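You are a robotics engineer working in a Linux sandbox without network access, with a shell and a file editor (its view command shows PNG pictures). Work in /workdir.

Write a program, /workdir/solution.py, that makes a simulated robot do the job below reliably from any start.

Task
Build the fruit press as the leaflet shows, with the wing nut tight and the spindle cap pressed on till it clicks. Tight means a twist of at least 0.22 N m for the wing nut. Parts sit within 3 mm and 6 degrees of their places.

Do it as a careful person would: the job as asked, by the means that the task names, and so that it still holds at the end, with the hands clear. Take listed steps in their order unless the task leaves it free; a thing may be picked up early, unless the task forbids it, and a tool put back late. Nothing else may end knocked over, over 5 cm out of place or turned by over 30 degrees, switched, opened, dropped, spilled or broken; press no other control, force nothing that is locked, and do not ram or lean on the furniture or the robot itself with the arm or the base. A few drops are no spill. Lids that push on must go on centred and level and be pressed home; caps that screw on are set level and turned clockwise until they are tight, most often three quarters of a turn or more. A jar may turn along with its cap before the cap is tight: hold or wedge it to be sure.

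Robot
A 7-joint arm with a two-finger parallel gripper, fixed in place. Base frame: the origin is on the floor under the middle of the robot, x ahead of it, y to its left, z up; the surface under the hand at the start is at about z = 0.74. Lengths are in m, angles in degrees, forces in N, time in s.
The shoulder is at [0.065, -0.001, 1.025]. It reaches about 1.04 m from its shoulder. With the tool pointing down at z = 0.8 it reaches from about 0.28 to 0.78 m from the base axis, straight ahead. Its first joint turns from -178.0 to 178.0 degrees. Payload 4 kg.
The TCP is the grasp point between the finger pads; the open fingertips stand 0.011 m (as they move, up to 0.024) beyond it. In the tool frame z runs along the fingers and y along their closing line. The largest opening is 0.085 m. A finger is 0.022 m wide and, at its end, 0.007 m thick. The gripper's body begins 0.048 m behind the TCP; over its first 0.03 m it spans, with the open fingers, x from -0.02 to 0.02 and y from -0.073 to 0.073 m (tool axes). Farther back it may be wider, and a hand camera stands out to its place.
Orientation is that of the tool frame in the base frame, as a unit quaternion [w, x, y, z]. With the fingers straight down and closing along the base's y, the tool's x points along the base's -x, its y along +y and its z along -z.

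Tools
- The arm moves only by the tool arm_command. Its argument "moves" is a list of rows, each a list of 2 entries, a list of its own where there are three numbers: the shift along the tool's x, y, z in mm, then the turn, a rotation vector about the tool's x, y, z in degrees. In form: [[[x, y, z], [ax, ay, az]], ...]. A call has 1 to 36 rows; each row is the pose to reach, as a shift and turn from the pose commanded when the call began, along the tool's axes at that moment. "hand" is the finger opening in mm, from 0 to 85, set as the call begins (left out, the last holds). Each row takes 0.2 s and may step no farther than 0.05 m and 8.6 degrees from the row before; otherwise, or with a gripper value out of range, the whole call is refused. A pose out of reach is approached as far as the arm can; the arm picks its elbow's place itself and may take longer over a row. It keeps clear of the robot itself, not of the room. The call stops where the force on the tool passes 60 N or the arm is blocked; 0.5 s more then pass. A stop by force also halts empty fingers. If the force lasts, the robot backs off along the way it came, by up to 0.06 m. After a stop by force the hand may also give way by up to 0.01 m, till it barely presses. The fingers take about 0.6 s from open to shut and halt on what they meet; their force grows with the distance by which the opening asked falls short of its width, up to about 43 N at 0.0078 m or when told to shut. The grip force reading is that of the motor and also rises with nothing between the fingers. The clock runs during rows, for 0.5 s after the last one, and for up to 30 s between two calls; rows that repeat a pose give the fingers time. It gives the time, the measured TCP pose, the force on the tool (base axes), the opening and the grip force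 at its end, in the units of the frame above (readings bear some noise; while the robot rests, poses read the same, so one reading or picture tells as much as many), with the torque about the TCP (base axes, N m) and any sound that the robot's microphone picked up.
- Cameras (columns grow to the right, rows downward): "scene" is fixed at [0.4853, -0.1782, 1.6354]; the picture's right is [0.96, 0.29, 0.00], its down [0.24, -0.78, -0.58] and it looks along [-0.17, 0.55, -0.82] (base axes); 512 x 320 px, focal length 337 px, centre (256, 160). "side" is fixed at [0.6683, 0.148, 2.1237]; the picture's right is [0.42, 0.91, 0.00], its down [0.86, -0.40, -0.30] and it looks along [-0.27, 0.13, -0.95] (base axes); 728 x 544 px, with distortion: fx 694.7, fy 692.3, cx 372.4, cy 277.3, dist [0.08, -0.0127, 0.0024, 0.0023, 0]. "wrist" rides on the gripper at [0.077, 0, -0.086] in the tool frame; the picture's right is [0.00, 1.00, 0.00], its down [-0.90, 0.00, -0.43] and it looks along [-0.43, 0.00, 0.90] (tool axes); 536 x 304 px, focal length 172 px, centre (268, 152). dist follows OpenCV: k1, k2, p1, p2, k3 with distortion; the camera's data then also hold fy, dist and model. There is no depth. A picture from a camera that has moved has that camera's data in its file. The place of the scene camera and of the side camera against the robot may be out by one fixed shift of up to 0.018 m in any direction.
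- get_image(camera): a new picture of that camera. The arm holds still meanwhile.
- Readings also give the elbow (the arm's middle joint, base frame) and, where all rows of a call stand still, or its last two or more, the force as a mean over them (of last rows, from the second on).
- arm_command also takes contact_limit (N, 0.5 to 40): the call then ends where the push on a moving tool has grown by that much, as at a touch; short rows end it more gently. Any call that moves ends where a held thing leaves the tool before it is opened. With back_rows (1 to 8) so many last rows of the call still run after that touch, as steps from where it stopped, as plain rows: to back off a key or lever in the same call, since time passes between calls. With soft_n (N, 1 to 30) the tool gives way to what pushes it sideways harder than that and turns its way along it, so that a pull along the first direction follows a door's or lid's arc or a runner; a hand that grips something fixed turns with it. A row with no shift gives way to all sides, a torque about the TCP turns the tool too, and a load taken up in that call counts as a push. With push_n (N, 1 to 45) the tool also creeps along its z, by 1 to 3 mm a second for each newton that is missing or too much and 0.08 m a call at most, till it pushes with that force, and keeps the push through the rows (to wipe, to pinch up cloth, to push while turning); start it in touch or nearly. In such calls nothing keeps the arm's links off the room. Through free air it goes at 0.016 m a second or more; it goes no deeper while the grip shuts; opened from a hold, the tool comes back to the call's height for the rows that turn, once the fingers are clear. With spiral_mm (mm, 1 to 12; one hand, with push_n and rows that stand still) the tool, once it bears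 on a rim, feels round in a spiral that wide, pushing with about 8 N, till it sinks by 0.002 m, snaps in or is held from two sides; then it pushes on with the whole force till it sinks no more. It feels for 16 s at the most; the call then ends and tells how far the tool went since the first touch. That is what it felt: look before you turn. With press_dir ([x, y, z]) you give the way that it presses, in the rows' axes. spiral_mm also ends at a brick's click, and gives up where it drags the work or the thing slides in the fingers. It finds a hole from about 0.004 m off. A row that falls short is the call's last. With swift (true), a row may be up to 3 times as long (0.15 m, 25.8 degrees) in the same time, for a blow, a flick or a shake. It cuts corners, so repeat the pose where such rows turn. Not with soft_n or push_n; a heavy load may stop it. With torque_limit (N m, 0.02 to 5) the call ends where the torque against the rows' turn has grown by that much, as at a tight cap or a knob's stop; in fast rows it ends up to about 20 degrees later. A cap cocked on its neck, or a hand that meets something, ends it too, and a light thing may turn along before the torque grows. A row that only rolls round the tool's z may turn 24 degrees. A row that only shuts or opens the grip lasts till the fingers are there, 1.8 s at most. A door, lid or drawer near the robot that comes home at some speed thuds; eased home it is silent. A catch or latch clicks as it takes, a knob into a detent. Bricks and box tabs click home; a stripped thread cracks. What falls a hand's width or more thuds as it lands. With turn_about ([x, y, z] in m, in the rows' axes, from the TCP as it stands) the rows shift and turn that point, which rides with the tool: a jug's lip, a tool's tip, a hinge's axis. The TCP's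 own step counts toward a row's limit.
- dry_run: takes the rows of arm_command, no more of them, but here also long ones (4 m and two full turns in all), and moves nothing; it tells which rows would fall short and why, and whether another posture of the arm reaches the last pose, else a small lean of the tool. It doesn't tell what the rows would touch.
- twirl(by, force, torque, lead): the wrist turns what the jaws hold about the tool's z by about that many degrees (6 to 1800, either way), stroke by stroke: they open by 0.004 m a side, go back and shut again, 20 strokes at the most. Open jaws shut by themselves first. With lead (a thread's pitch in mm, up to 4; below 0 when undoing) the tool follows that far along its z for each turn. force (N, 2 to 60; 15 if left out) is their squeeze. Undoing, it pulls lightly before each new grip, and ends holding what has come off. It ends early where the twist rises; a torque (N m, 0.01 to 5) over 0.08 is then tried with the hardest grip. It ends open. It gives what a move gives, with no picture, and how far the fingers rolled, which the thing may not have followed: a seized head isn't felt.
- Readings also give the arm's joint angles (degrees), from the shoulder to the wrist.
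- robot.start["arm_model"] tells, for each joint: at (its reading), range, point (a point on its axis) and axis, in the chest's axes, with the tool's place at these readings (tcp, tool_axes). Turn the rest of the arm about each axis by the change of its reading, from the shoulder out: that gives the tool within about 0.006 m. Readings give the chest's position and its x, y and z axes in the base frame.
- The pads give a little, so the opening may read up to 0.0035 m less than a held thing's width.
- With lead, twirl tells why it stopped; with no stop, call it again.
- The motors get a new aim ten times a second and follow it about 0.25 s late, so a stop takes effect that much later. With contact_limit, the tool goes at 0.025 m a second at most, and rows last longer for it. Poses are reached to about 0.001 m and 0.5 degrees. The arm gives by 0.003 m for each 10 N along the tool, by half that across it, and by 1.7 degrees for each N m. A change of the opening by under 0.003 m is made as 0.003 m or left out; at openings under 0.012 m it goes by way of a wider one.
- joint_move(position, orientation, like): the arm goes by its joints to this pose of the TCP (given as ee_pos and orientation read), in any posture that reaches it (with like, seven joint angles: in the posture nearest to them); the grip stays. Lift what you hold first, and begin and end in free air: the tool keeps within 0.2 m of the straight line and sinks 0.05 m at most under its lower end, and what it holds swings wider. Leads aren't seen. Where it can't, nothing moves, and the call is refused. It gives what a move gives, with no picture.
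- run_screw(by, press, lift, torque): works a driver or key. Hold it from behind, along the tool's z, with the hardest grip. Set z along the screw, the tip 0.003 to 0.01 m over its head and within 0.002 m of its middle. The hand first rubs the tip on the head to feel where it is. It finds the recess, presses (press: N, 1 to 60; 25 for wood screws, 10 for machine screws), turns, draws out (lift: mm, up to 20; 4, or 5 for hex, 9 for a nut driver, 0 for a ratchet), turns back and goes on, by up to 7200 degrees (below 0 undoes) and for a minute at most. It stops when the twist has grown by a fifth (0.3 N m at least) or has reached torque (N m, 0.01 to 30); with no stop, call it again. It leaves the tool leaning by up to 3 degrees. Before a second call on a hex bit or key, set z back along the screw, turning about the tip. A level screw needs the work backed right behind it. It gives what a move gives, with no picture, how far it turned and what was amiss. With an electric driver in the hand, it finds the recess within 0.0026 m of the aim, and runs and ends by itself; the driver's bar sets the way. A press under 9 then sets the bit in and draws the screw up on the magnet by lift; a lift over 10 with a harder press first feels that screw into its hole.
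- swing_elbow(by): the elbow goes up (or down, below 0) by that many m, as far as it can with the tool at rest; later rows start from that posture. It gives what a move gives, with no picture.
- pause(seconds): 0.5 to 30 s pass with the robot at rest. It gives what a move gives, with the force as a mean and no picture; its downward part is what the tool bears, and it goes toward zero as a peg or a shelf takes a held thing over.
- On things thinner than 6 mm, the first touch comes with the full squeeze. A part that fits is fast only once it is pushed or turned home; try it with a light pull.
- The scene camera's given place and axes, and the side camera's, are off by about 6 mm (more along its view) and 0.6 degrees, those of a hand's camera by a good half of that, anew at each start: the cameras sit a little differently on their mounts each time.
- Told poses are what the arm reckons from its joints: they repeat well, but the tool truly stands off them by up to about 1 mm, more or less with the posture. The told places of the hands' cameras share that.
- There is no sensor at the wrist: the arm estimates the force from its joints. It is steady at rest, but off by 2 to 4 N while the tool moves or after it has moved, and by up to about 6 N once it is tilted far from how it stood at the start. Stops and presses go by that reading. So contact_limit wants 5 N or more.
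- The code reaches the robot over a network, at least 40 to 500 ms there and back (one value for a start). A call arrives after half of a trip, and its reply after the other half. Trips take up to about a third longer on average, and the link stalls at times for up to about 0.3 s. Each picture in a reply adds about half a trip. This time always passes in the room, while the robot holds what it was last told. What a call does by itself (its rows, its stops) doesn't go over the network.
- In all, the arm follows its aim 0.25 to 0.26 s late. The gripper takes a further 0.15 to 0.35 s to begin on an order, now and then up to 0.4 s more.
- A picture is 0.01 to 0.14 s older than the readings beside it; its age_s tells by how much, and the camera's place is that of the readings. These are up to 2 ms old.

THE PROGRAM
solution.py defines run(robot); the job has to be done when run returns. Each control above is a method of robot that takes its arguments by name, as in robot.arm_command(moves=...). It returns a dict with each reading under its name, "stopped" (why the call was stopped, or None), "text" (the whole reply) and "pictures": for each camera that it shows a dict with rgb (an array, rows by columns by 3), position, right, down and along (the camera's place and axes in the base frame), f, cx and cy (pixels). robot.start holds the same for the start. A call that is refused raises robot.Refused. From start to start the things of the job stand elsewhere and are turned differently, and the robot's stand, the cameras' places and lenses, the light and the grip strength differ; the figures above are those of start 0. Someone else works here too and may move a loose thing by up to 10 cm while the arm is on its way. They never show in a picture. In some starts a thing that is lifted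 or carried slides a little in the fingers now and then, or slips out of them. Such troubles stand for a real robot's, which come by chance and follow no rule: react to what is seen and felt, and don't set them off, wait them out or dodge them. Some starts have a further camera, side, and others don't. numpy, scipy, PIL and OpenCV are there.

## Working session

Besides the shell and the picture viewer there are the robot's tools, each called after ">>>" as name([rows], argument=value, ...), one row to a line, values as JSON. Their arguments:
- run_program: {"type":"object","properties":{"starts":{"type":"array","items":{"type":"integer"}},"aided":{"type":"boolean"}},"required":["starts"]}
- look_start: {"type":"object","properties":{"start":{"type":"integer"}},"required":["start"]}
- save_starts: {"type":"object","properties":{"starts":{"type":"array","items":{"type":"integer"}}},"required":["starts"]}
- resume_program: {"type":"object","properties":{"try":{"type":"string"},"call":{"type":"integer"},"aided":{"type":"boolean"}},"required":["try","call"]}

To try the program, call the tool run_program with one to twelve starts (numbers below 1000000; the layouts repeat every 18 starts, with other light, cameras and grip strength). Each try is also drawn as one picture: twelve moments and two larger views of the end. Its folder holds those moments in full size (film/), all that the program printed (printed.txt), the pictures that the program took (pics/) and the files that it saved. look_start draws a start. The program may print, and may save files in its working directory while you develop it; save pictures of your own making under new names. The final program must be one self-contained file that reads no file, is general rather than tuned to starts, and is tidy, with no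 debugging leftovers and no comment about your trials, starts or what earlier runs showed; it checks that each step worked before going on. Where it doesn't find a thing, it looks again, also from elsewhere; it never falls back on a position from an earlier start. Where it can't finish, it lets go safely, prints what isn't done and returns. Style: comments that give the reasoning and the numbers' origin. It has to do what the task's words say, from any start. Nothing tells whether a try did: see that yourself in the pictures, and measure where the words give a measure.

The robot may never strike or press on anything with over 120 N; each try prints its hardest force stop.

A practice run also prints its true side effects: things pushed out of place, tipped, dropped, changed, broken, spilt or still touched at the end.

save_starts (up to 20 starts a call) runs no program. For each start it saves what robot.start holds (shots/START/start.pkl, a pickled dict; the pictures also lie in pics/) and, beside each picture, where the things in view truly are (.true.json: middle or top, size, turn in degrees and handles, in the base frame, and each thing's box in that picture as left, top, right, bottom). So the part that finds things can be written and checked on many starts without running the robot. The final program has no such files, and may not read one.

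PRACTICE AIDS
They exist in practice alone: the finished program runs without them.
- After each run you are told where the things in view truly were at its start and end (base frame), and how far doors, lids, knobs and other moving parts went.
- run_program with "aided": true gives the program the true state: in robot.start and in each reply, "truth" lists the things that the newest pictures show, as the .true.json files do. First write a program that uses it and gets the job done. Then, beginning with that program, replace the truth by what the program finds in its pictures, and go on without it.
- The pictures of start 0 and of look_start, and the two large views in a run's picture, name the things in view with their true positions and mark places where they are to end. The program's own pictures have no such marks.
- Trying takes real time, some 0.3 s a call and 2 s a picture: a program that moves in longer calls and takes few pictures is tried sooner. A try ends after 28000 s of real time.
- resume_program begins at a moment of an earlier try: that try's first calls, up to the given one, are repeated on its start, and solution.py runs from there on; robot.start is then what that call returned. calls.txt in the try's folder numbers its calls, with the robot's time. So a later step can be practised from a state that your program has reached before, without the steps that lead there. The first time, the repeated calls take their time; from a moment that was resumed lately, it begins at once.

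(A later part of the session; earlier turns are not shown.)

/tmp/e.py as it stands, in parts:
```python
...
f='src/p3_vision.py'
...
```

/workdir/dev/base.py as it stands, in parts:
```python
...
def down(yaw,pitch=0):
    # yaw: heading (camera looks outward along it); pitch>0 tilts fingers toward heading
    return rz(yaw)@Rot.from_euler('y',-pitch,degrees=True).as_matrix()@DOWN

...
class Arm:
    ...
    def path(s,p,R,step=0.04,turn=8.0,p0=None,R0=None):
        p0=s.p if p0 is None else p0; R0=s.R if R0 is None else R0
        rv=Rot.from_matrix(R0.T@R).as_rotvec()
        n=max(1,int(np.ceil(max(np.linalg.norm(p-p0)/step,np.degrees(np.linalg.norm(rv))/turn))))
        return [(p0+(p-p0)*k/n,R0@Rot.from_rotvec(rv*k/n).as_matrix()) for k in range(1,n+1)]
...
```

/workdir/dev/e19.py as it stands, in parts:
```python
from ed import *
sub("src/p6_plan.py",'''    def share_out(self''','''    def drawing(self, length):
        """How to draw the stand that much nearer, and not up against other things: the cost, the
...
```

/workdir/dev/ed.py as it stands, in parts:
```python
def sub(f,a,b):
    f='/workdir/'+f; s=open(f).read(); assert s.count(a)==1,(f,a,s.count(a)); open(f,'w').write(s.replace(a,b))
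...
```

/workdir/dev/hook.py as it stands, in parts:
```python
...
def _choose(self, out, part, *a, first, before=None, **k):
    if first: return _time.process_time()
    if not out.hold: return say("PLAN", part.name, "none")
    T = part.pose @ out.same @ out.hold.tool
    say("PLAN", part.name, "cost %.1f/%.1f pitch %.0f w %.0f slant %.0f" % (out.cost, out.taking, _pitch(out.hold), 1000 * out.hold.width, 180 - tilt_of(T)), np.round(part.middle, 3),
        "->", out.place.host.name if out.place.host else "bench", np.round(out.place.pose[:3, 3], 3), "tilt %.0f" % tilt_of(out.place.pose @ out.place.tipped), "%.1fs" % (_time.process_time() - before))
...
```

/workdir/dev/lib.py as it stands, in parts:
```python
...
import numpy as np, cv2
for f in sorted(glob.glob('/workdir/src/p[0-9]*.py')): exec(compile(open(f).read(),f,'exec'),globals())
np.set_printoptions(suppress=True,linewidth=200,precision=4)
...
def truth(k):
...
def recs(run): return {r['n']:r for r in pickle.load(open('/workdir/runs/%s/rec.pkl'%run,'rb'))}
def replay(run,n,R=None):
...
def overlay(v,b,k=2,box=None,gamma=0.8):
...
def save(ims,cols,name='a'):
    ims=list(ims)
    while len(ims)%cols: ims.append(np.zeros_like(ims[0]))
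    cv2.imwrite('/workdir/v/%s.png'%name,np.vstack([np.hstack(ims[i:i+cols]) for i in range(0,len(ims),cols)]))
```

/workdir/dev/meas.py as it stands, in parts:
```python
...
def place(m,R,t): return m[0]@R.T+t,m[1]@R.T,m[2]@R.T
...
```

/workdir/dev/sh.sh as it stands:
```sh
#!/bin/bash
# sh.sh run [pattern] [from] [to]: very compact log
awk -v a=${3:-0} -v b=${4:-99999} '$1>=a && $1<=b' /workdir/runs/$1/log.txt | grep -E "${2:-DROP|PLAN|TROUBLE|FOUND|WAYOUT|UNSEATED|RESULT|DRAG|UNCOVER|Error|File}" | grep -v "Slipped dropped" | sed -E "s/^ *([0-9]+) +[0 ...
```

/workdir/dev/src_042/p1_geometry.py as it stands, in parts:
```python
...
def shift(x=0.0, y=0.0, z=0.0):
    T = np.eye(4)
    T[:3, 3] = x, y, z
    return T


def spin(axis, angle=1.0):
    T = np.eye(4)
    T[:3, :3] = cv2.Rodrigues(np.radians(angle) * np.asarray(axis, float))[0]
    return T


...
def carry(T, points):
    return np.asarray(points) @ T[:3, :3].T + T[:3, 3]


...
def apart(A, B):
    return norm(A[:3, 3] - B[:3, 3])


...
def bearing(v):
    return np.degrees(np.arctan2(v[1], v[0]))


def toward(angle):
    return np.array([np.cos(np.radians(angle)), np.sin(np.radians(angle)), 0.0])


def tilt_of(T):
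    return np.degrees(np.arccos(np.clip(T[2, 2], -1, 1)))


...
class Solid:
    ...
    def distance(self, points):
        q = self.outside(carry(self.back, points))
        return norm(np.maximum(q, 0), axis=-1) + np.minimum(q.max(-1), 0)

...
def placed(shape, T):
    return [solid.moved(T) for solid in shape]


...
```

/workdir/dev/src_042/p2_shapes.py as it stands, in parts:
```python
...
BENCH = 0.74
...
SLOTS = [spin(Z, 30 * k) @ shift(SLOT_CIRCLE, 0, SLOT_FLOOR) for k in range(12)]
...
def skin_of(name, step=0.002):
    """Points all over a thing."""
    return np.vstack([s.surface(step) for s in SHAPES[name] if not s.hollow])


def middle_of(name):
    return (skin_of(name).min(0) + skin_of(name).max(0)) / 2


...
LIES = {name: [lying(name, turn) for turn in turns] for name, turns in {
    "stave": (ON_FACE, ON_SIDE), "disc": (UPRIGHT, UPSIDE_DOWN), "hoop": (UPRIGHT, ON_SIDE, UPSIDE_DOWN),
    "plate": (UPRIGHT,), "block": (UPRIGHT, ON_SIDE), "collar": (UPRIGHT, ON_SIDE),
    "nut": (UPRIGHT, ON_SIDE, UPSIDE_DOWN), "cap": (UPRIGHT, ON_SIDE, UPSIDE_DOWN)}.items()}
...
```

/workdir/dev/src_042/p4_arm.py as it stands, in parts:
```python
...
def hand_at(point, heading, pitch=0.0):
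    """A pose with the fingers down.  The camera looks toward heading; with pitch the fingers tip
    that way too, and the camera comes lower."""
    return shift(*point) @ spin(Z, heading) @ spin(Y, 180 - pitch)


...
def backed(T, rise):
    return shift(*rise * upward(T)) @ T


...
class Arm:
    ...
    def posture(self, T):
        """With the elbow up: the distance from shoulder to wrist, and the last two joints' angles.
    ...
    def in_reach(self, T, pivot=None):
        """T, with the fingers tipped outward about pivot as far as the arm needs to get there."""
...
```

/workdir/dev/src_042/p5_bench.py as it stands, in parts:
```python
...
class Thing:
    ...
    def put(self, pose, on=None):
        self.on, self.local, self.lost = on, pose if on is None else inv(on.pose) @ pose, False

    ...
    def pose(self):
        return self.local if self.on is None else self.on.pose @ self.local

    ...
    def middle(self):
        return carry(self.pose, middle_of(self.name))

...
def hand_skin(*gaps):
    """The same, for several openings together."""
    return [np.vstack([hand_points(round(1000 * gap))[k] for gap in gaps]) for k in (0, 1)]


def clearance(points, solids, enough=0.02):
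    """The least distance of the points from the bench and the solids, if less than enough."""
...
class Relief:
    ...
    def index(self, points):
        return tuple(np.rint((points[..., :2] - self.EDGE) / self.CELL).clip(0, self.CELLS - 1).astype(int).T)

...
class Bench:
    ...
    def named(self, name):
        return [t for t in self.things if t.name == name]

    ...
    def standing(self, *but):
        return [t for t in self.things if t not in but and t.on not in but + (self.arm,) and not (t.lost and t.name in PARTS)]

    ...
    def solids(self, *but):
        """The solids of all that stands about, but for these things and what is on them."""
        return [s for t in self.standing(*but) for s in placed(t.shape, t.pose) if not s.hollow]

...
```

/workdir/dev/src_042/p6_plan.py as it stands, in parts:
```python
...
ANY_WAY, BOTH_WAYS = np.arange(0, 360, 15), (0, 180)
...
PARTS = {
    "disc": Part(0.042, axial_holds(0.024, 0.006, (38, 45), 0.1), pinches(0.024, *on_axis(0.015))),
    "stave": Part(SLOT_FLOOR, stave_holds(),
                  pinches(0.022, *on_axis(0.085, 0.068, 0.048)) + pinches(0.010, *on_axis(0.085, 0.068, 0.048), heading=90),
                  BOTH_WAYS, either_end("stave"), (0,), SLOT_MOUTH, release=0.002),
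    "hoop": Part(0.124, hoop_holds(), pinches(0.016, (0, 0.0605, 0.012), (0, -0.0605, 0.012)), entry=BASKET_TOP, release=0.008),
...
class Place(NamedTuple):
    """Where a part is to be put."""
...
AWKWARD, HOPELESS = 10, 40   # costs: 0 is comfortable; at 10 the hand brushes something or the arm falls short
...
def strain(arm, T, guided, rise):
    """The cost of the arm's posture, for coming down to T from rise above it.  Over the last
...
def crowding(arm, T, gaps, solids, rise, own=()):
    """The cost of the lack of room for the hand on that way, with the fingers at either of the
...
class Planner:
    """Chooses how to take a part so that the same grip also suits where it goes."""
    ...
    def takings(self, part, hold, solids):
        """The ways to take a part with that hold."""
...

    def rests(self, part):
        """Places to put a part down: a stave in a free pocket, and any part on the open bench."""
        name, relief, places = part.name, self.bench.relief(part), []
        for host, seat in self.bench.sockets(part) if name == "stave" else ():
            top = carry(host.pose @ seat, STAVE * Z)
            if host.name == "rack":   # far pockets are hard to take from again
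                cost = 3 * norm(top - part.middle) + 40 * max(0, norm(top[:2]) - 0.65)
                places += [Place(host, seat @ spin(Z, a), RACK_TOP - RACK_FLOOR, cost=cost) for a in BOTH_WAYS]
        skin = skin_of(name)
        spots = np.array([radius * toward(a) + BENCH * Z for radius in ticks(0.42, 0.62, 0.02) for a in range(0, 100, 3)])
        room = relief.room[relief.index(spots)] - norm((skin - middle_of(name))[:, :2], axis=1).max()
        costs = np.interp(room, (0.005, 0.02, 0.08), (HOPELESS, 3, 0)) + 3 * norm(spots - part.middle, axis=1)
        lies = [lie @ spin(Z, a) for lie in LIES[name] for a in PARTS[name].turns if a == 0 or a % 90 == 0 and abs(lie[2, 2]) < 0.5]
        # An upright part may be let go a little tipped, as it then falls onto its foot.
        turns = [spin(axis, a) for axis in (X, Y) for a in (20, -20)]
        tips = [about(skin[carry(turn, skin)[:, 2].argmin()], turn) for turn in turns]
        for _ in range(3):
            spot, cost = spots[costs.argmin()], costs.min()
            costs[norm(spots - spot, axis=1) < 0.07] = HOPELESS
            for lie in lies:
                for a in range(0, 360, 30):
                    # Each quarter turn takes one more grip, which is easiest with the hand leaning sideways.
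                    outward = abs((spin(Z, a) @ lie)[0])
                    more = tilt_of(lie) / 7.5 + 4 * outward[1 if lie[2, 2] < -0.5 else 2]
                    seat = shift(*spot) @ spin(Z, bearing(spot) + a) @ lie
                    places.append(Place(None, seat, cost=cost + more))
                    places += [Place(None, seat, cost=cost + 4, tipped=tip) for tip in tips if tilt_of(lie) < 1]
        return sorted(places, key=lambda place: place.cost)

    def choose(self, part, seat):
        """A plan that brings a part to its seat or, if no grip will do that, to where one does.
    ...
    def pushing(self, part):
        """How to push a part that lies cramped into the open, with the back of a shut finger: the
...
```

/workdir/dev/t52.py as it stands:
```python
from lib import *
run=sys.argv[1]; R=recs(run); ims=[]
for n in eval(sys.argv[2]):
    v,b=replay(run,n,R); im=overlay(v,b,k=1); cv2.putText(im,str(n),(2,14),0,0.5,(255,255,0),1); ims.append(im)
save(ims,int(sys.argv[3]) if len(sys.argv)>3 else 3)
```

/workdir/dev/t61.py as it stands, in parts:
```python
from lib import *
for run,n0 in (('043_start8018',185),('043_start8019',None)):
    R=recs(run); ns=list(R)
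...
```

```bash
cd /workdir/dev && cat > t62.py <<'EOF'
from lib import *
run='043_start8018'; R=recs(run); v,b=replay(run,190,R)
part=[t for t in b.named('stave') if t.on is None][0]; P=Planner(b)
holds=[h for h in PARTS['stave'].pinches if abs(abs(np.degrees(np.arctan2(-h.tool[2,0],-h.tool[2,2])))-40)<21]+PARTS['stave'].holds
def pitch(h): return abs(np.degrees(np.arctan2(-h.tool[2,0],-h.tool[2,2])))
for lie in LIES['stave']:
  print('lie')
  for r in (0.42,0.46,0.5,0.54,0.58,0.62,0.66):
    out=[]
    for a in range(0,180,15):
        part.put(shift(*(r*toward(60)+BENCH*Z))@spin(Z,60+a)@lie)
        best=min((p.cost+0.08*max(0,pitch(h)-45)*3,pitch(h)) for h in holds if pitch(h)<66 for p in P.takings(part,h,[]))
        out.append('%4.1f/%2.0f'%best)
    print(r,*out,flush=True)
EOF
time python3 t62.py
```

```text
lie
0.42  4.0/45  4.0/45  4.0/45  4.0/45  4.0/45  4.0/45  4.0/45  4.0/45  4.0/45  4.0/45  4.0/45  4.0/45
0.46  4.0/45  4.0/45  4.0/45  4.0/45  4.0/45  4.0/45  4.0/45  4.0/45  4.0/45  4.0/45  4.0/45  4.0/45
0.5  5.0/50  5.0/50  5.0/50  4.0/45  4.0/45  3.6/45  3.6/45  3.6/45  3.6/45  4.0/45  4.0/45  5.0/50
0.54  7.3/60  7.1/50  5.0/50  5.0/50  3.6/45  3.6/45  3.6/45  3.6/45  3.6/45  3.6/45  5.0/50  5.0/50
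0.58  7.3/60  7.3/60  7.3/60  5.0/50  3.6/45  3.6/45  3.6/45  3.6/45  3.6/45  4.0/45  6.6/55  7.3/60
0.62 19.4/60 16.8/60  9.7/60  4.0/45  3.6/45  3.6/45  3.6/45  3.6/45  3.6/45  3.6/45  5.0/50 10.4/60
0.66 19.8/60 16.5/60  7.8/55  3.6/45  3.6/45  3.6/45  3.6/45  3.6/45  3.6/45  3.6/45  5.0/50 10.8/60
lie
0.42  3.2/50  3.2/50  3.2/50  3.2/50  3.2/50  3.2/50  3.2/50  3.2/50  3.2/50  3.2/50  3.2/50  3.2/50
0.46  3.2/50  3.2/50  3.2/50  3.2/50  3.2/50  3.2/50  3.2/50  3.2/50  3.2/50  3.2/50  3.2/50  3.2/50
0.5  2.4/40  2.4/40  2.4/40  2.7/40  3.2/50  3.2/50  3.2/50  3.2/50  3.2/50  3.2/50  2.4/40  2.4/40
0.54  2.4/40  2.4/40  2.4/40  2.4/40  3.2/50  3.2/50  5.6/60  5.6/60  3.2/50  3.2/50  2.4/40  2.4/40
0.58  2.4/40  2.4/40  2.4/40  3.2/50  5.6/60  5.6/60  5.6/60  5.6/60  5.6/60  3.2/50  3.2/50  2.4/40
0.62  2.4/40  2.4/40  2.4/40  2.4/40  3.2/50  8.7/60 16.9/60 13.2/60  7.9/60  3.2/50  2.4/40  2.4/40
0.66  2.4/40  2.4/40  2.4/40  2.4/40  3.2/50  8.9/60 17.4/60 14.4/60  7.7/60  3.2/50  2.4/40  2.4/40
real	1m16.541s
user	1m16.695s
sys	0m0.032s
```

```bash
cd /workdir/dev && cat > t61.py <<'EOF'
from lib import *
def pitch(h): return np.degrees(np.arctan2(-h.tool[2,0],-h.tool[2,2]))
ims=[]
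for run,n in (('043_start8018',188),('043_start8019',None)):
    R=recs(run); ns=list(R)
    for n in (ns[-12:] if n is None else [k for k in ns if k>=n]):
        v,b=replay(run,n,R)
        st=[t for t in b.named('stave') if t.on is None]
        if st and st[0].middle[2]<0.755: break
    part=st[0]; P=Planner(b); S=b.solids(part)
    print(run,n,part.middle,[(t.name,np.round(t.middle[:2],2).tolist()) for t in b.things if t.name!='stave'])
    for hold in PARTS['stave'].holds:
        if abs(pitch(hold))<40: continue
        for same in (f@spin(Z,a) for f in PARTS['stave'].flips for a in BOTH_WAYS):
            T=part.pose@same@hold.tool
            if 180-tilt_of(T)>80: continue
            print('pitch %.0f'%pitch(hold),'toolz',np.round(T[:3,2],2),'strain %.1f crowd %.1f'%(strain(b.arm,T,0.002,0.06),crowding(b.arm,T,(hold.width,hold.opening),S,0.06,placed(part.shape,part.pose))),np.round(b.arm.posture(T),2))
    ims.append(overlay(v,b,k=1))
save(ims,2)
EOF
python3 t61.py 2>&1 | awk 'NR<=60'
```

```text
043_start8018 190 [0.1952 0.4385 0.745 ] [('stand', [0.38, 0.5]), ('leaflet', [0.57, 0.65]), ('hoop', [-0.02, 0.73]), ('rack', [0.14, 0.61]), ('rack', [0.6, 0.27]), ('disc', [0.39, 0.51]), ('plate', [0.51, 0.04]), ('block', [0.31, 0.31]), ('nut', [0.19, 0.34]), ('cap', [0.45, 0.38]), ('collar', [0.2, 0.54])]
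pitch -65 toolz [-0.39  0.17 -0.91] strain 0.0 crowd 1.9 [  0.47  44.72 -46.97]
pitch -65 toolz [ 0.39 -0.17 -0.91] strain 0.0 crowd 38.0 [ 0.51 52.85 42.95]
pitch -55 toolz [-0.52  0.23 -0.82] strain 0.0 crowd 2.9 [  0.49  53.1  -36.95]
pitch -55 toolz [ 0.52 -0.23 -0.82] strain 0.0 crowd 19.4 [ 0.53 62.47 36.16]
pitch -45 toolz [-0.65  0.29 -0.71] strain 0.0 crowd 56.4 [  0.5   62.13 -30.23]
pitch -45 toolz [ 0.65 -0.29 -0.71] strain 0.0 crowd 60.9 [ 0.56 72.35 31.84]
pitch 65 toolz [-0.39  0.17 -0.91] strain 0.0 crowd 1.9 [  0.47  44.72 133.03]
pitch 65 toolz [ 0.39 -0.17 -0.91] strain 0.0 crowd 2.9 [   0.51   52.85 -137.05]
pitch 55 toolz [-0.52  0.23 -0.82] strain 0.0 crowd 2.9 [  0.49  53.1  143.05]
pitch 55 toolz [ 0.52 -0.23 -0.82] strain 0.0 crowd 7.8 [   0.53   62.47 -143.84]
pitch 45 toolz [-0.65  0.29 -0.71] strain 0.0 crowd 56.4 [  0.5   62.13 149.77]
pitch 45 toolz [ 0.65 -0.29 -0.71] strain 0.0 crowd 60.9 [   0.56   72.35 -148.16]
043_start8019 369 [0.2795 0.4624 0.745 ] [('stand', [0.45, 0.44]), ('leaflet', [0.64, 0.58]), ('hoop', [0.04, 0.65]), ('rack', [0.54, 0.22]), ('rack', [0.22, 0.62]), ('disc', [0.46, 0.45]), ('plate', [0.62, 0.07]), ('block', [0.48, 0.26]), ('nut', [0.34, 0.3]), ('cap', [0.21, 0.34]), ('collar', [0.33, 0.6])]
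pitch -65 toolz [ 0.37 -0.21 -0.91] strain 0.0 crowd 60.9 [ 0.55 56.92 49.37]
pitch -65 toolz [-0.37  0.21 -0.91] strain 0.0 crowd 33.3 [  0.53  51.45 -52.61]
pitch -55 toolz [ 0.5  -0.28 -0.82] strain 0.0 crowd 60.9 [ 0.57 65.85 42.49]
pitch -55 toolz [-0.5   0.28 -0.82] strain 0.0 crowd 60.9 [  0.54  59.4  -43.64]
pitch -45 toolz [ 0.62 -0.35 -0.71] strain 0.0 crowd 60.9 [ 0.6  75.26 38.08]
pitch -45 toolz [-0.62  0.35 -0.71] strain 0.0 crowd 60.9 [  0.56  68.11 -37.5 ]
pitch 65 toolz [ 0.37 -0.21 -0.91] strain 0.0 crowd 44.5 [   0.55   56.92 -130.63]
pitch 65 toolz [-0.37  0.21 -0.91] strain 0.0 crowd 33.3 [  0.53  51.45 127.39]
pitch 55 toolz [ 0.5  -0.28 -0.82] strain 0.0 crowd 60.9 [   0.57   65.85 -137.51]
pitch 55 toolz [-0.5   0.28 -0.82] strain 0.0 crowd 47.1 [  0.54  59.4  136.36]
pitch 45 toolz [ 0.62 -0.35 -0.71] strain 0.0 crowd 60.9 [   0.6    75.26 -141.92]
pitch 45 toolz [-0.62  0.35 -0.71] strain 0.0 crowd 60.9 [  0.56  68.11 142.5 ]
```

```bash
cd /workdir/dev && cat > t63.py <<'EOF'
from lib import *
def pitch(h): return np.degrees(np.arctan2(-h.tool[2,0],-h.tool[2,2]))
run,n='043_start8018',190
v,b=replay(run,n)
part=[t for t in b.named('stave') if t.on is None][0]; P=Planner(b); S=b.solids(part)
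for hold in PARTS['stave'].holds:
    if abs(abs(pitch(hold))-45)>1: continue
    for same in (f@spin(Z,a) for f in PARTS['stave'].flips for a in BOTH_WAYS):
        T=part.pose@same@hold.tool
        if 180-tilt_of(T)>80: continue
        pts=np.vstack([carry(b.arm.in_reach(backed(T,z)),np.vstack(hand_skin(hold.width,hold.opening))) for z in (0,0.02,0.04,0.06)])
        print(round(pitch(hold)),np.round(T[:3,2],2),T[:3,3],'low',pts[:,2].min()-BENCH,[(t.name,round(c,4)) for t in b.standing(part) for c in [min(s.distance(pts).min() for s in placed(t.shape,t.pose) if not s.hollow)] if c<0.02],
          crowding(b.arm,T,(hold.width,hold.opening),[],0.06),crowding(b.arm,T,(hold.width,hold.opening),[],0.06,placed(part.shape,part.pose)))
print(part.pose)
EOF
python3 t63.py
```

```text
-45 [-0.65  0.29 -0.71] [0.2414 0.418  0.7678] low 0.0030000000000000027 [('stand', np.float64(-0.0025))] 1.2681557639165144 1.2681557639165144
-45 [ 0.65 -0.29 -0.71] [0.1491 0.459  0.7678] low 0.0030000000000000027 [('rack', np.float64(-0.0016)), ('stave', np.float64(-0.0036)), ('stave', np.float64(0.0132))] 1.2681557639165144 1.2681557639165144
45 [-0.65  0.29 -0.71] [0.2414 0.418  0.7678] low 0.0030000000000000027 [('stand', np.float64(-0.0025))] 0.9374999999999996 0.9374999999999996
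45 [ 0.65 -0.29 -0.71] [0.1491 0.459  0.7678] low 0.0030000000000000027 [('stave', np.float64(-0.0036)), ('stave', np.float64(0.0132))] 0.9374999999999996 0.9374999999999996
[[-0.     -0.4067  0.9135  0.1518]
 [ 0.     -0.9135 -0.4067  0.4578]
 [ 1.      0.      0.      0.745 ]
 [ 0.      0.      0.      1.    ]]
```

```bash
cd /workdir/dev && cat ed.py && python3 - <<'EOF'
from ed import *
f="src/p6_plan.py"
sub(f,'''    def rests(self, part):
        """Places to put a part down: a stave in a free pocket, and any part on the open bench."""
        name, relief, places = part.name, self.bench.relief(part), []
''','''    def stooping(self, name, T, solids):
        """The cost of standing up a part that lies on its side at T: the hand leans half way
        toward its top to take it, and as far the other way to put it down."""
        hands = [hand_at(carry(P, skin_of(name)[:, 2].max() * Z) + 0.03 * Z, bearing(-side * P[:3, 2]), 45 * side)
                 for P in (T @ flip for flip in PARTS[name].flips) for side in (1, -1)]
        return min(strain(self.arm, hand, 0, 0.06) + crowding(self.arm, hand, (0.05,), solids, 0.04) for hand in hands)

    def rests(self, part):
        """Places to put a part down: a stave in a free pocket, and any part on the open bench."""
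        name, relief, solids, places = part.name, self.bench.relief(part), self.bench.solids(part), []
''')
sub(f,'''            for lie in lies:
                for a in range(0, 360, 30):
                    # Each quarter turn takes one more grip, which is easiest with the hand leaning sideways.
                    outward = abs((spin(Z, a) @ lie)[0])
                    more = tilt_of(lie) / 7.5 + 4 * outward[1 if lie[2, 2] < -0.5 else 2]
                    seat = shift(*spot) @ spin(Z, bearing(spot) + a) @ lie
                    places.append(Place(None, seat, cost=cost + more))
                    places += [Place(None, seat, cost=cost + 4, tipped=tip) for tip in tips if tilt_of(lie) < 1]
''','''            for seat in (shift(*spot) @ spin(Z, bearing(spot) + a) @ lie for lie in lies for a in range(0, 360, 30)):
                more = tilt_of(seat) / 7.5   # each quarter turn takes one more grip
                if abs(seat[2, 2]) < 0.5:   # the longer it has been worked on, the less that promises
                    more += self.stooping(name, seat, solids) + 0.5 * part.attempts
                places.append(Place(None, seat, cost=cost + more))
                places += [Place(None, seat, cost=cost + 4, tipped=tip) for tip in tips if tilt_of(seat) < 1]
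''')
EOF
cat > t64.py <<'EOF'
# offline: does the planner bring a fallen part home without looping?
from lib import *
rng=np.random.default_rng(int(sys.argv[1])); names=sys.argv[2].split(','); N=int(sys.argv[3])
runs=sorted(os.path.basename(r) for r in glob.glob('/workdir/runs/04[01]_start*'))
def pitch(h): return np.degrees(np.arctan2(-h.tool[2,0],-h.tool[2,2]))
def sim(b,part,seat):
    P=Planner(b); out=[]; part.attempts=2
    for k in range(7):
        t0=time.process_time(); part.attempts+=1
        pl=P.choose(part,seat)
        if pl.taking>AWKWARD and part.on is None:
            c,T,off=P.pushing(part)
            if c<min(pl.taking,2*AWKWARD): part.put(shift(*off)@part.pose); out.append('push'); part.attempts+=1; continue
        if not pl.hold: out.append('NONE'); break
        out.append('%s%.0f(%.0f/%.0f %.0fs)'%(pl.place.host.name if pl.place.host else 'bench',tilt_of(pl.place.pose),pl.cost,pl.taking,time.process_time()-t0))
        part.put(pl.place.pose,pl.place.host)
        if pl.place.host is b.stand: break
    else: out.append('LOOP')
    return out
for i in range(N):
    run=rng.choice(runs); R=recs(run); name=names[i%len(names)]
    ns=[n for n in R if any(t[3] and t[0]==name for t in R[n]['things'])]
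    v,b=replay(run,int(rng.choice(ns)),R); part=b.held
    seat=min(SLOTS,key=lambda s:apart(b.stand.pose@s,part.pose)) if name=='stave' else shift(z=PARTS[name].low)
    S=b.solids(); rel=b.relief()
    while True:
        xy=b.stand.pose[:3,3]+rng.uniform(0.12,0.28)*toward(rng.uniform(0,360))
        lies=LIES[name] if name=='stave' else LIES[name][1:]
        lie=lies[0 if name=='stave' and rng.random()<0.8 else rng.integers(len(lies))]
        T=shift(*xy)@spin(Z,rng.uniform(0,360))@lie
        if clearance(carry(T,skin_of(name,0.004))+0.002*Z,S)>0.001 and rel.taken[rel.index(carry(T,middle_of(name)))]==0: break
    part.put(T); print(run[4:],name,np.round(part.middle[:2],2),round(tilt_of(T)),*sim(b,part,seat),flush=True)
EOF
export OMP_NUM_THREADS=1; (timeout 560 python3 t64.py 1 stave 30 > o1.txt 2>&1 &) ; timeout 560 python3 t64.py 2 stave,block,collar,nut,cap,hoop 30 > o2.txt 2>&1; cat o1.txt o2.txt | cut -c1-150
```

```text
def sub(f,a,b):
    f='/workdir/'+f; s=open(f).read(); assert s.count(a)==1,(f,a,s.count(a)); open(f,'w').write(s.replace(a,b))
def cut(f,a,b,new):
    f='/workdir/'+f; s=open(f).read(); i=s.index(a); j=s.index(b,i) if b else len(s); open(f,'w').write(s[:i]+new+s[j:])
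start5025 stave [0.41 0.68] 90 bench90(19/3 4s) stand0(6/4 0s)
start5015 stave [0.62 0.54] 90 stand0(6/4 0s)
start5025 stave [0.56 0.5 ] 90 bench90(19/3 5s) stand0(6/4 0s)
start5014 stave [0.25 0.28] 90 rack0(4/2 7s) stand0(2/0 0s)
start7005 stave [0.4  0.74] 90 rack0(5/2 4s) stand0(2/0 0s)
start7000 stave [0.57 0.38] 90 stand0(8/6 0s)
start7006 stave [0.65 0.28] 90 rack0(5/4 5s) stand0(2/0 0s)
start5012 stave [0.29 0.39] 90 rack0(4/2 8s) stand0(2/0 0s)
start7017 stave [0.63 0.39] 90 stand0(7/5 0s)
start5009 stave [0.56 0.41] 90 rack0(9/5 6s) stand0(3/0 0s)
start7006 stave [0.62 0.45] 90 bench90(19/3 5s) stand0(5/4 0s)
start5022 stave [0.34 0.26] 90 bench90(21/4 5s) rack0(9/8 6s) stand0(2/0 0s)
start5009 stave [0.4  0.36] 90 bench90(17/2 6s) stand0(6/4 0s)
start5023 stave [0.42 0.64] 90 bench90(19/3 4s) rack0(6/4 5s) stand0(2/0 0s)
start7014 stave [0.53 0.53] 90 rack0(6/4 5s) stand0(2/0 0s)
start5015 stave [0.53 0.5 ] 90 rack0(12/4 6s) stand0(2/1 0s)
start7006 stave [0.4  0.69] 90 rack0(6/4 4s) stand0(2/0 0s)
start5009 stave [0.48 0.39] 90 rack0(12/6 6s) stand0(2/0 0s)
start5011 stave [0.21 0.45] 90 stand0(5/4 0s)
start7004 stave [0.6  0.52] 90 bench90(38/21 6s) rack0(5/4 6s) stand0(2/0 0s)
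start7014 stave [0.52 0.53] 90 rack0(6/4 5s) stand0(2/0 0s)
start7015 stave [0.59 0.38] 90 rack0(9/7 7s) stand0(2/0 0s)
start5024 stave [0.54 0.4 ] 90 bench90(19/3 7s) stand0(6/4 0s)
start7005 stave [0.42 0.77] 90 NONE
start5022 stave [0.26 0.28] 90 bench90(20/3 4s) rack0(6/4 5s) stand0(2/0 0s)
start113 stave [0.35 0.51] 90 bench90(18/3 4s) stand0(6/4 0s)
start7017 stave [0.23 0.56] 90 bench90(17/2 5s) rack0(11/10 6s) stand0(2/0 0s)
start7016 stave [0.65 0.37] 90 bench90(19/2 4s) rack0(6/4 5s) stand0(2/0 0s)
start7004 stave [0.34 0.45] 90 stand0(7/4 0s)
start5022 stave [0.22 0.47] 90 push rack0(17/5 5s) stand0(2/0 0s)
start7014 stave [0.39 0.41] 90 bench90(18/2 4s) rack0(7/5 6s) stand0(2/0 0s)
start7007 block [0.29 0.44] 90 bench0(4/2 5s) stand0(2/1 0s)
start7005 collar [0.33 0.36] 90 bench0(10/5 10s) stand0(1/1 1s)
start5013 nut [0.35 0.2 ] 180 bench90(22/2 4s) bench0(5/2 3s) stand0(1/1 0s)
start113 cap [0.32 0.51] 90 bench0(12/5 5s) stand0(2/2 1s)
start7015 hoop [0.35 0.23] 90 push NONE
start7002 stave [0.16 0.47] 90 stand0(9/6 0s)
start5013 block [0.26 0.28] 90 bench0(8/2 4s) stand0(2/1 0s)
start5024 collar [0.38 0.34] 90 bench0(8/4 13s) stand0(1/1 1s)
start7006 nut [0.24 0.52] 90 bench0(4/2 3s) stand0(1/1 0s)
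start7015 cap [0.64 0.44] 180 bench90(19/3 11s) bench0(8/2 7s) stand0(1/1 1s)
start7002 hoop [0.13 0.48] 90 NONE
start7007 stave [0.34 0.38] 90 rack0(7/6 6s) stand0(3/0 0s)
start7001 block [0.17 0.5 ] 90 bench0(7/4 3s) stand0(2/1 0s)
start5013 collar [0.61 0.38] 90 bench0(10/2 10s) stand0(2/1 0s)
start5010 nut [0.47 0.6 ] 180 bench180(28/2 4s) bench180(25/0 4s) bench180(25/0 4s) bench180(25/0 4s) bench180(25/0 4s) bench180(25/0 4s) bench180(25/
start7017 cap [0.29 0.56] 180 bench90(19/3 12s) bench0(8/2 6s) stand0(1/1 1s)
start5015 hoop [0.49 0.52] 90 push stand0(39/37 13s)
start7017 stave [0.46 0.29] 90 push stand0(14/11 6s)
start5013 block [0.34 0.34] 90 bench90(21/5 3s) bench0(6/3 6s) stand0(2/1 0s)
start7000 collar [0.72 0.47] 90 bench0(10/3 9s) stand0(2/2 1s)
start5023 nut [0.33 0.3 ] 180 bench90(24/7 4s) bench0(6/2 4s) stand0(1/1 0s)
start5025 cap [0.55 0.63] 180 bench90(28/5 8s) bench0(8/2 6s) stand0(1/1 1s)
start113 hoop [0.51 0.79] 90 NONE
start7002 stave [0.18 0.41] 90 bench90(18/2 4s) rack0(6/4 5s) stand0(2/0 0s)
start5010 block [0.31 0.83] 90 push NONE
start7005 collar [0.37 0.7 ] 90 bench0(11/3 10s) stand0(1/1 1s)
start5009 nut [0.35 0.51] 180 bench90(20/4 4s) bench0(3/2 3s) stand0(3/1 0s)
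start5010 cap [0.32 0.29] 90 bench90(15/1 4s) bench0(8/2 6s) stand0(1/1 1s)
start7007 hoop [0.46 0.79] 180 bench90(21/4 6s) bench0(37/32 13s) stand0(3/1 3s)
```

```bash
cd /workdir/dev && python3 - <<'EOF'
from ed import *
f="src/p6_plan.py"
sub(f,'''                more = tilt_of(seat) / 7.5   # each quarter turn takes one more grip
                if abs(seat[2, 2]) < 0.5:   # the longer it has been worked on, the less that promises
                    more += self.stooping(name, seat, solids) + 0.5 * part.attempts
                places.append(Place(None, seat, cost=cost + more))
                places += [Place(None, seat, cost=cost + 4, tipped=tip) for tip in tips if tilt_of(seat) < 1]
''','''                # Each quarter turn takes one more grip, and promises less the longer the part has been worked on.
                quarters = round(tilt_of(seat) / 90)
                more = quarters * (12 + 0.5 * part.attempts) + (self.stooping(name, seat, solids) if quarters == 1 else 3 * quarters)
                places.append(Place(None, seat, cost=cost + more))
                places += [Place(None, seat, cost=cost + 4, tipped=tip) for tip in tips if not quarters]
''')
sub("dev/lib.py","glob.glob('/workdir/src/p[0-9]*.py')","glob.glob(os.environ.get('SRC','/workdir/src')+'/p[0-9]*.py')")
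sub("dev/t64.py","else LIES[name][1:]","else LIES[name][-1:]")
EOF
export OMP_NUM_THREADS=1; (SRC=/workdir/dev/src_042 timeout 560 python3 t64.py 3 hoop,nut,cap 18 > o1.txt 2>&1 &) ; timeout 560 python3 t64.py 3 hoop,nut,cap 18 > o2.txt 2>&1; sleep 5; paste -d'\n' o1.txt o2.txt | sed -E 's/ [0-9]+s\)/)/g' | cut -c1-130
```

```text
start7007 hoop [0.32 0.51] 180 bench90(19/4) stand0(39/37)
start7007 hoop [0.32 0.51] 180 bench90(20/4) bench0(37/32) stand0(3/1)
start5010 nut [0.32 0.34] 180 bench180(25/0) bench90(21/5) bench0(5/3) stand0(1/1)
start5010 nut [0.32 0.34] 180 bench180(34/0) bench180(35/0) bench180(36/0) bench90(36/10) bench0(4/2) stand0(1/1)
start7006 cap [0.39 0.25] 180 bench90(17/2) bench0(8/2) stand0(1/1)
start7006 cap [0.39 0.25] 180 bench90(19/2) bench0(8/2) stand0(1/1)
start5014 hoop [0.21 0.35] 180 bench90(21/4) stand0(37/35)
start5014 hoop [0.21 0.35] 180 bench90(22/4) stand0(37/35)
start5025 nut [0.25 0.39] 180 bench90(22/7) bench0(6/3) stand0(1/1)
start5025 nut [0.25 0.39] 180 bench90(23/3) bench0(3/2) stand0(1/1)
start5012 cap [0.45 0.27] 180 bench90(18/2) bench0(8/2) stand0(1/1)
start5012 cap [0.45 0.27] 180 bench90(19/2) bench0(8/2) stand0(1/1)
start7000 hoop [0.36 0.42] 180 bench90(29/4) stand0(38/36)
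start7000 hoop [0.36 0.42] 180 bench90(31/4) stand0(38/36)
start5022 nut [0.18 0.42] 180 bench90(21/3) bench0(5/2) stand0(1/1)
start5022 nut [0.18 0.42] 180 bench90(23/3) bench0(5/2) stand0(1/1)
start7016 cap [0.44 0.26] 180 bench90(20/2) bench0(8/2) stand0(1/1)
start7016 cap [0.44 0.26] 180 bench90(22/2) bench0(8/3) stand0(1/1)
start5025 hoop [0.27 0.45] 180 bench90(19/4) stand0(39/37)
start5025 hoop [0.27 0.45] 180 bench90(21/4) stand0(39/37)
start7001 nut [0.34 0.4 ] 180 bench90(20/2) bench0(4/3) stand0(1/1)
start7001 nut [0.34 0.4 ] 180 bench90(21/2) bench0(3/2) stand0(1/1)
start7002 cap [0.2  0.48] 180 bench90(18/2) bench0(10/3) stand0(1/1)
start7002 cap [0.2  0.48] 180 bench90(20/3) bench0(8/3) stand0(1/1)
start7015 hoop [0.32 0.43] 180 push NONE
start7015 hoop [0.32 0.43] 180 push NONE
start7003 nut [0.27 0.44] 180 bench180(34/7) bench90(19/3) bench0(4/2) stand0(1/1)
start7003 nut [0.27 0.44] 180 push bench90(24/4) bench0(4/2) stand0(1/1)
start7015 cap [0.2 0.4] 180 bench90(18/2) bench0(8/2) stand0(1/1)
start7015 cap [0.2 0.4] 180 bench90(19/2) bench0(8/2) stand0(1/1)
start7006 hoop [0.38 0.31] 180 bench90(20/4) stand0(40/38)
start7006 hoop [0.38 0.31] 180 bench90(22/4) stand0(40/38)
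start5022 nut [0.22 0.56] 180 bench90(22/5) bench0(5/2) stand0(1/1)
start5022 nut [0.22 0.56] 180 bench90(23/5) bench0(5/2) stand0(1/1)
start7006 cap [0.55 0.36] 180 bench180(27/2) bench90(17/2) bench0(8/2) stand0(1/1)
start7006 cap [0.55 0.36] 180 bench180(36/2) bench90(19/3) bench0(8/2) stand0(1/1)
```

```bash
cd /workdir/runs && grep -h "FIND.*FOUND" */log.txt | sed -E 's/.*FIND ([a-z]+) FOUND \[[^]]*\] ([0-9]+) .*/\1 \2/' | awk '{t=$2<15?"up":$2<75?"tilted":$2<105?"side":$2<165?"tilted2":"down"; c[$1" "t]++} END{for(k in c) print k,c[k]}' | sort | column -c 160; grep -l "FIND hoop FOUND.*\] \(18\|17\|9\|8\)[0-9] " */log.txt; grep -l "FIND disc FOUND.*\] \(18\|17\)[0-9] " */log.txt
```

```text
025_start25/log.txt
025_start21/log.txt
043_start8012/log.txt
043_start8018/log.txt
bash: column: command not found
```

```bash
cd /workdir/runs && grep -h "FIND.*FOUND" */log.txt | sed -E 's/.*FIND ([a-z]+) FOUND \[[^]]*\] ([0-9]+) .*/\1 \2/' | awk '{t=$2<15?"up":$2<75?"tilted":$2<105?"side":$2<165?"tilted2":"down"; c[$1" "t]++} END{for(k in c) print k,c[k]}' | sort | tr '\n' ';'; cd ../dev; echo; for r in 025_start25 025_start21 043_start8012; do echo $r; W=125 ./sh.sh $r "DROP|PLAN (disc|hoop)|TROUBLE|FOUND|DRAG|UNCOVER|False" | head -24; done; W=125 ./sh.sh 043_start8018 "DROP|PLAN (disc|hoop)|TROUBLE|FOUND|DRAG|UNCOVER|False" | head
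```

```text
block side 1;block up 14;cap down 5;cap side 4;cap tilted 1;cap up 11;collar side 2;collar tilted 1;collar up 36;disc down 3;disc up 16;hoop down 1;hoop tilted 2;hoop up 8;nut down 1;nut side 15;nut tilted 1;nut tilted2 7;nut up 26;plate tilted 4;plate up 9;rack up 1;stand up 1;stave side 40;stave tilted 20;stave up 29;
025_start25
18 PLAN disc cost 5.5 pitch 38 w 24 slant 38 [.194 .415 .752] -> stand [.438 .484 .782] tilt 0 .7s
60 DROP stave [.493 .5 .87 ]
77 stave FOUND [.472 .4921 .8349] 37 (- ([.471 .492 .835] 90.0 36 [.791 .879]))
199 DROP stave [.315 .509 .855]
216 stave FOUND [.2646 .4627 .745 ] 90 (- ([.264 .462 .745] 84.0 90 [.74 .75]))
278 PLAN hoop cost 2.7 pitch 28 w 16 slant 28 [.104 .765 .748] -> stand [.437 .484 .864] tilt 0 2.7s
285 DROP hoop [.413 .505 .981]
302 hoop FOUND [.283 .6515 .7694] 180 (- ([.283 .651 .77] -138.0 180 [.762 .779]))
302 PLAN hoop cost 31.2 pitch -180 w 16 slant 0 [.283 .652 .769] -> bench [.25 .433 .756] tilt 180 25.8s
312 PLAN hoop cost 31.9 pitch -180 w 16 slant 0 [.25 .433 .748] -> bench [.25 .433 .756] tilt 180 13.2s
322 PLAN hoop cost 31.9 pitch -180 w 16 slant 0 [.25 .433 .748] -> bench [.25 .433 .756] tilt 180 13.8s
332 PLAN hoop cost 31.9 pitch -180 w 16 slant 0 [.25 .433 .748] -> bench [.25 .433 .756] tilt 180 13.0s
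344 PLAN hoop cost 31.9 pitch -180 w 16 slant 0 [.25 .433 .748] -> bench [.25 .433 .756] tilt 180 13.7s
354 PLAN hoop cost 31.9 pitch -180 w 16 slant 0 [.25 .433 .748] -> bench [.25 .433 .756] tilt 180 13.9s
364 PLAN hoop cost 31.9 pitch -180 w 16 slant 0 [.25 .433 .748] -> bench [.25 .433 .756] tilt 180 13.9s
374 PLAN hoop cost 31.9 pitch -180 w 16 slant 0 [.25 .433 .748] -> bench [.25 .433 .756] tilt 180 14.7s
384 PLAN hoop cost 31.9 pitch -180 w 16 slant 0 [.25 .433 .748] -> bench [.25 .433 .756] tilt 180 14.4s
394 PLAN hoop cost 31.9 pitch -180 w 16 slant 0 [.25 .433 .748] -> bench [.25 .433 .756] tilt 180 14.8s
404 PLAN hoop cost 31.9 pitch -180 w 16 slant 0 [.25 .433 .748] -> bench [.25 .433 .756] tilt 180 14.5s
414 PLAN hoop cost 31.9 pitch -180 w 16 slant 0 [.25 .433 .748] -> bench [.25 .433 .756] tilt 180 14.0s
424 PLAN hoop cost 31.9 pitch -180 w 16 slant 0 [.25 .433 .748] -> bench [.25 .433 .756] tilt 180 14.0s
434 PLAN hoop cost 31.9 pitch -180 w 16 slant 0 [.25 .433 .748] -> bench [.25 .433 .756] tilt 180 14.2s
444 PLAN hoop cost 31.9 pitch -180 w 16 slant 0 [.25 .433 .748] -> bench [.25 .433 .756] tilt 180 15.8s
454 PLAN hoop cost 31.9 pitch -180 w 16 slant 0 [.25 .433 .748] -> bench [.25 .433 .756] tilt 180 14.3s
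025_start21
18 PLAN disc cost 5.5 pitch 38 w 24 slant 38 [.225 .388 .752] -> stand [.419 .523 .782] tilt 0 .7s
25 DROP disc [.401 .511 .985]
42 disc FOUND [.3571 .4757 .7891] 177 (- ([.358 .476 .81] -64.0 3 [.795 .825]))
42 TROUBLE Stuck the hand cannot get at the disc
51 DROP stave [.539 .508 .867]
68 stave FOUND [.5403 .5297 .751 ] 90 (- ([.54 .53 .751] -61.0 90 [.74 .762]))
119 DROP stave [.398 .578 .863]
136 stave FOUND [.3331 .6912 .745 ] 90 (- ([.334 .691 .745] 26.0 90 [.74 .75]))
199 DROP stave [.361 .532 .902]
216 stave FOUND [.3909 .5277 .8395] 23 (- ([.391 .528 .84] -101.0 23 [.794 .885]))
279 TROUBLE Missed the stave does not go home
334 TROUBLE Missed the stave does not go home
388 TROUBLE Missed the stave does not go home
443 TROUBLE Missed the stave does not go home
496 TROUBLE Missed the stave does not go home
549 TROUBLE Missed the stave does not go home
603 TROUBLE Missed the stave does not go home
656 TROUBLE Missed the stave does not go home
711 TROUBLE Missed the stave does not go home
764 TROUBLE Missed the stave does not go home
821 TROUBLE Missed the stave does not go home
876 TROUBLE Missed the stave does not go home
883 TROUBLE Stuck the stave does not go home
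932 TROUBLE Missed the stave does not go home
043_start8012
59 PLAN disc cost 5.5/4.2 pitch 38 w 24 slant 38 [.259 .43 .752] -> stand [.445 .527 .782] tilt 0 .7s
66 DROP disc [.445 .528 .985] row 8 14 off .001
83 disc FOUND [.3662 .5135 .7896] 179 (- -)
83 PLAN disc none
83 DRAGPLAN disc 40 .0s
83 TROUBLE Missed the hand cannot get at the disc
100 disc FOUND [.3665 .5136 .8102] 1 (- -)
100 PLAN disc cost 5.4/4.2 pitch 38 w 24 slant 37 [.366 .514 .81 ] -> stand [.445 .527 .782] tilt 0 .7s
178 TROUBLE Missed the stave does not go home
323 PLAN hoop cost 2.7/1.0 pitch 28 w 16 slant 28 [.08 .732 .748] -> stand [.445 .527 .864] tilt 0 2.8s
330 DROP hoop [.332 .593 .94 ] row 8 20 off .130
347 hoop FOUND [.3032 .6093 .7615] 11 (- -)
347 PLAN hoop cost 2.0/.3 pitch -28 w 16 slant 17 [.303 .609 .761] -> stand [.444 .527 .864] tilt 0 5.6s
374 DRAGPLAN block 40 1.1s
374 TROUBLE Missed the hand cannot get at the block
471 block FOUND [.5977 .4566 .75 ] 0 (- -)
490 DROP collar [.394 .581 .979] row 6 14 off .074
507 collar FOUND [.3412 .6425 .745 ] 0 (- -)
18 PLAN disc cost 5.5/4.2 pitch 38 w 24 slant 38 [.154 .439 .752] -> stand [.388 .506 .782] tilt 0 .7s
25 DROP disc [.388 .507 .985] row 8 14 off .001
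42 disc FOUND [.3082 .4866 .7894] 180 (- -)
42 PLAN disc none
42 DRAGPLAN disc 40 .0s
42 TROUBLE Missed the hand cannot get at the disc
59 disc FOUND [.3082 .4867 .8097] 0 (- -)
59 PLAN disc cost 5.7/4.9 pitch 45 w 24 slant 45 [.308 .487 .81 ] -> stand [.388 .506 .782] tilt 0 .6s
143 DROP stave [.341 .639 .942] row 13 26 off .141
160 stave FOUND [.3249 .7082 .745 ] 90 (- -)
```

```bash
cd /workdir/dev && W=330 ./sh.sh 043_start8012 "SURVEY"; W=140 ./sh.sh 043_start8012 "PLAN|guesses|follow|FOUND" 372 480 | head -50; python3 -c "
from lib import *
print({k:[np.round(T[:2,3],3).tolist() for T in v] for k,v in truth(8012).items() if k!='stave'})"; python3 t52.py 043_start8012 "(4,6,8,18,20,22)" 2
```

```text
59 SURVEY [-.14 -4.37 7.25 -.03 -.13 .2 ] [('stand' [.445 .527]) ('leaflet' [.583 .726]) ('hoop' [.08 .732]) ('rack' [.64 .312]) ('rack' [.23 .64]) ('disc' [.259 .43]) ('plate' [.67 .154]) ('block' [.104 1.003]) ('nut' [.496 .368]) ('cap' [.58 .369]) ('collar' [.339 .638])]
374 follow stand True share .66 ([-.7 .1 -.0] [-.0 -.0 .1]) [.4447 .5271 .8476] 
374 follow plate True share .78 ([-.7 -.2 -.3] [-.0 .0 .0]) [.4454 .5267 .8483] 
374 PLAN block none
374 DRAGPLAN block 40 1.1s
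395 guesses .24 [377 379 389 395] [.104 1.003 .74 ] [(.32 [.176 .951 .756] 90 -)
404 guesses .09 [398 400 402 404] [.176 .951 .756] [(.2 [.118 1.012 .756] 90 -)
451 guesses .09 [410 428 439 451] [.118 1.185 .784] [(.29 [.18 1.277 .75] 0 -)
463 follow stand True share .7 ([-.5 .1 -.0] [.0 .0 -.3]) [.4444 .5275 .8476] 
463 follow nut True share (.67 .62) ([.2 .2 .0] [.0 .0 .3]) [.496 .3679 .7534] 
463 follow collar True share (.83 .7) ([-.3 .3 .0] [.0 .0 .0]) [.339 .6375 .745 ] 
463 guesses .24 [457 459 461 463] [.435 .517 .74 ] [(.54 [.598 .457 .75] 0 -)
471 guesses .09 [465 467 469 471] [.598 .457 .75 ] [(.62 [.598 .457 .75] 0 -)
471 block FOUND [.5977 .4566 .75 ] 0 (- -)
471 PLAN block cost 2.4/.9 pitch 0 w 32 slant 0 [.598 .457 .75 ] -> stand [.444 .528 .891] tilt 0 .3s
473 follow block True share (.76 .67) ([-.4 .2 .0] [.0 .0 -.2]) [.5973 .4568 .75 ] 
478 follow stand True share .66 ([.5 -.0 .0] [-.0 -.0 .5]) [.4447 .5272 .8476] 
{'stand': [[0.444, 0.527]], 'disc': [[0.259, 0.429]], 'plate': [[0.67, 0.153]], 'hoop': [[0.08, 0.732]], 'block': [[0.598, 0.456]], 'collar': [[0.339, 0.637]]}Traceback (most recent call last):
  File "/workdir/dev/t52.py", line 4, in <module>
    v,b=replay(run,n,R); im=overlay(v,b,k=1); cv2.putText(im,str(n),(2,14),0,0.5,(255,255,0),1); ims.append(im)
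        ~~~~~~^^^^^^^^^
  File "/workdir/dev/lib.py", line 43, in replay
    R=R or recs(run); r=R[n]; f=wrist(run)[-len(R):][list(R).index(n)]
                        ~^^^
KeyError: 20
```

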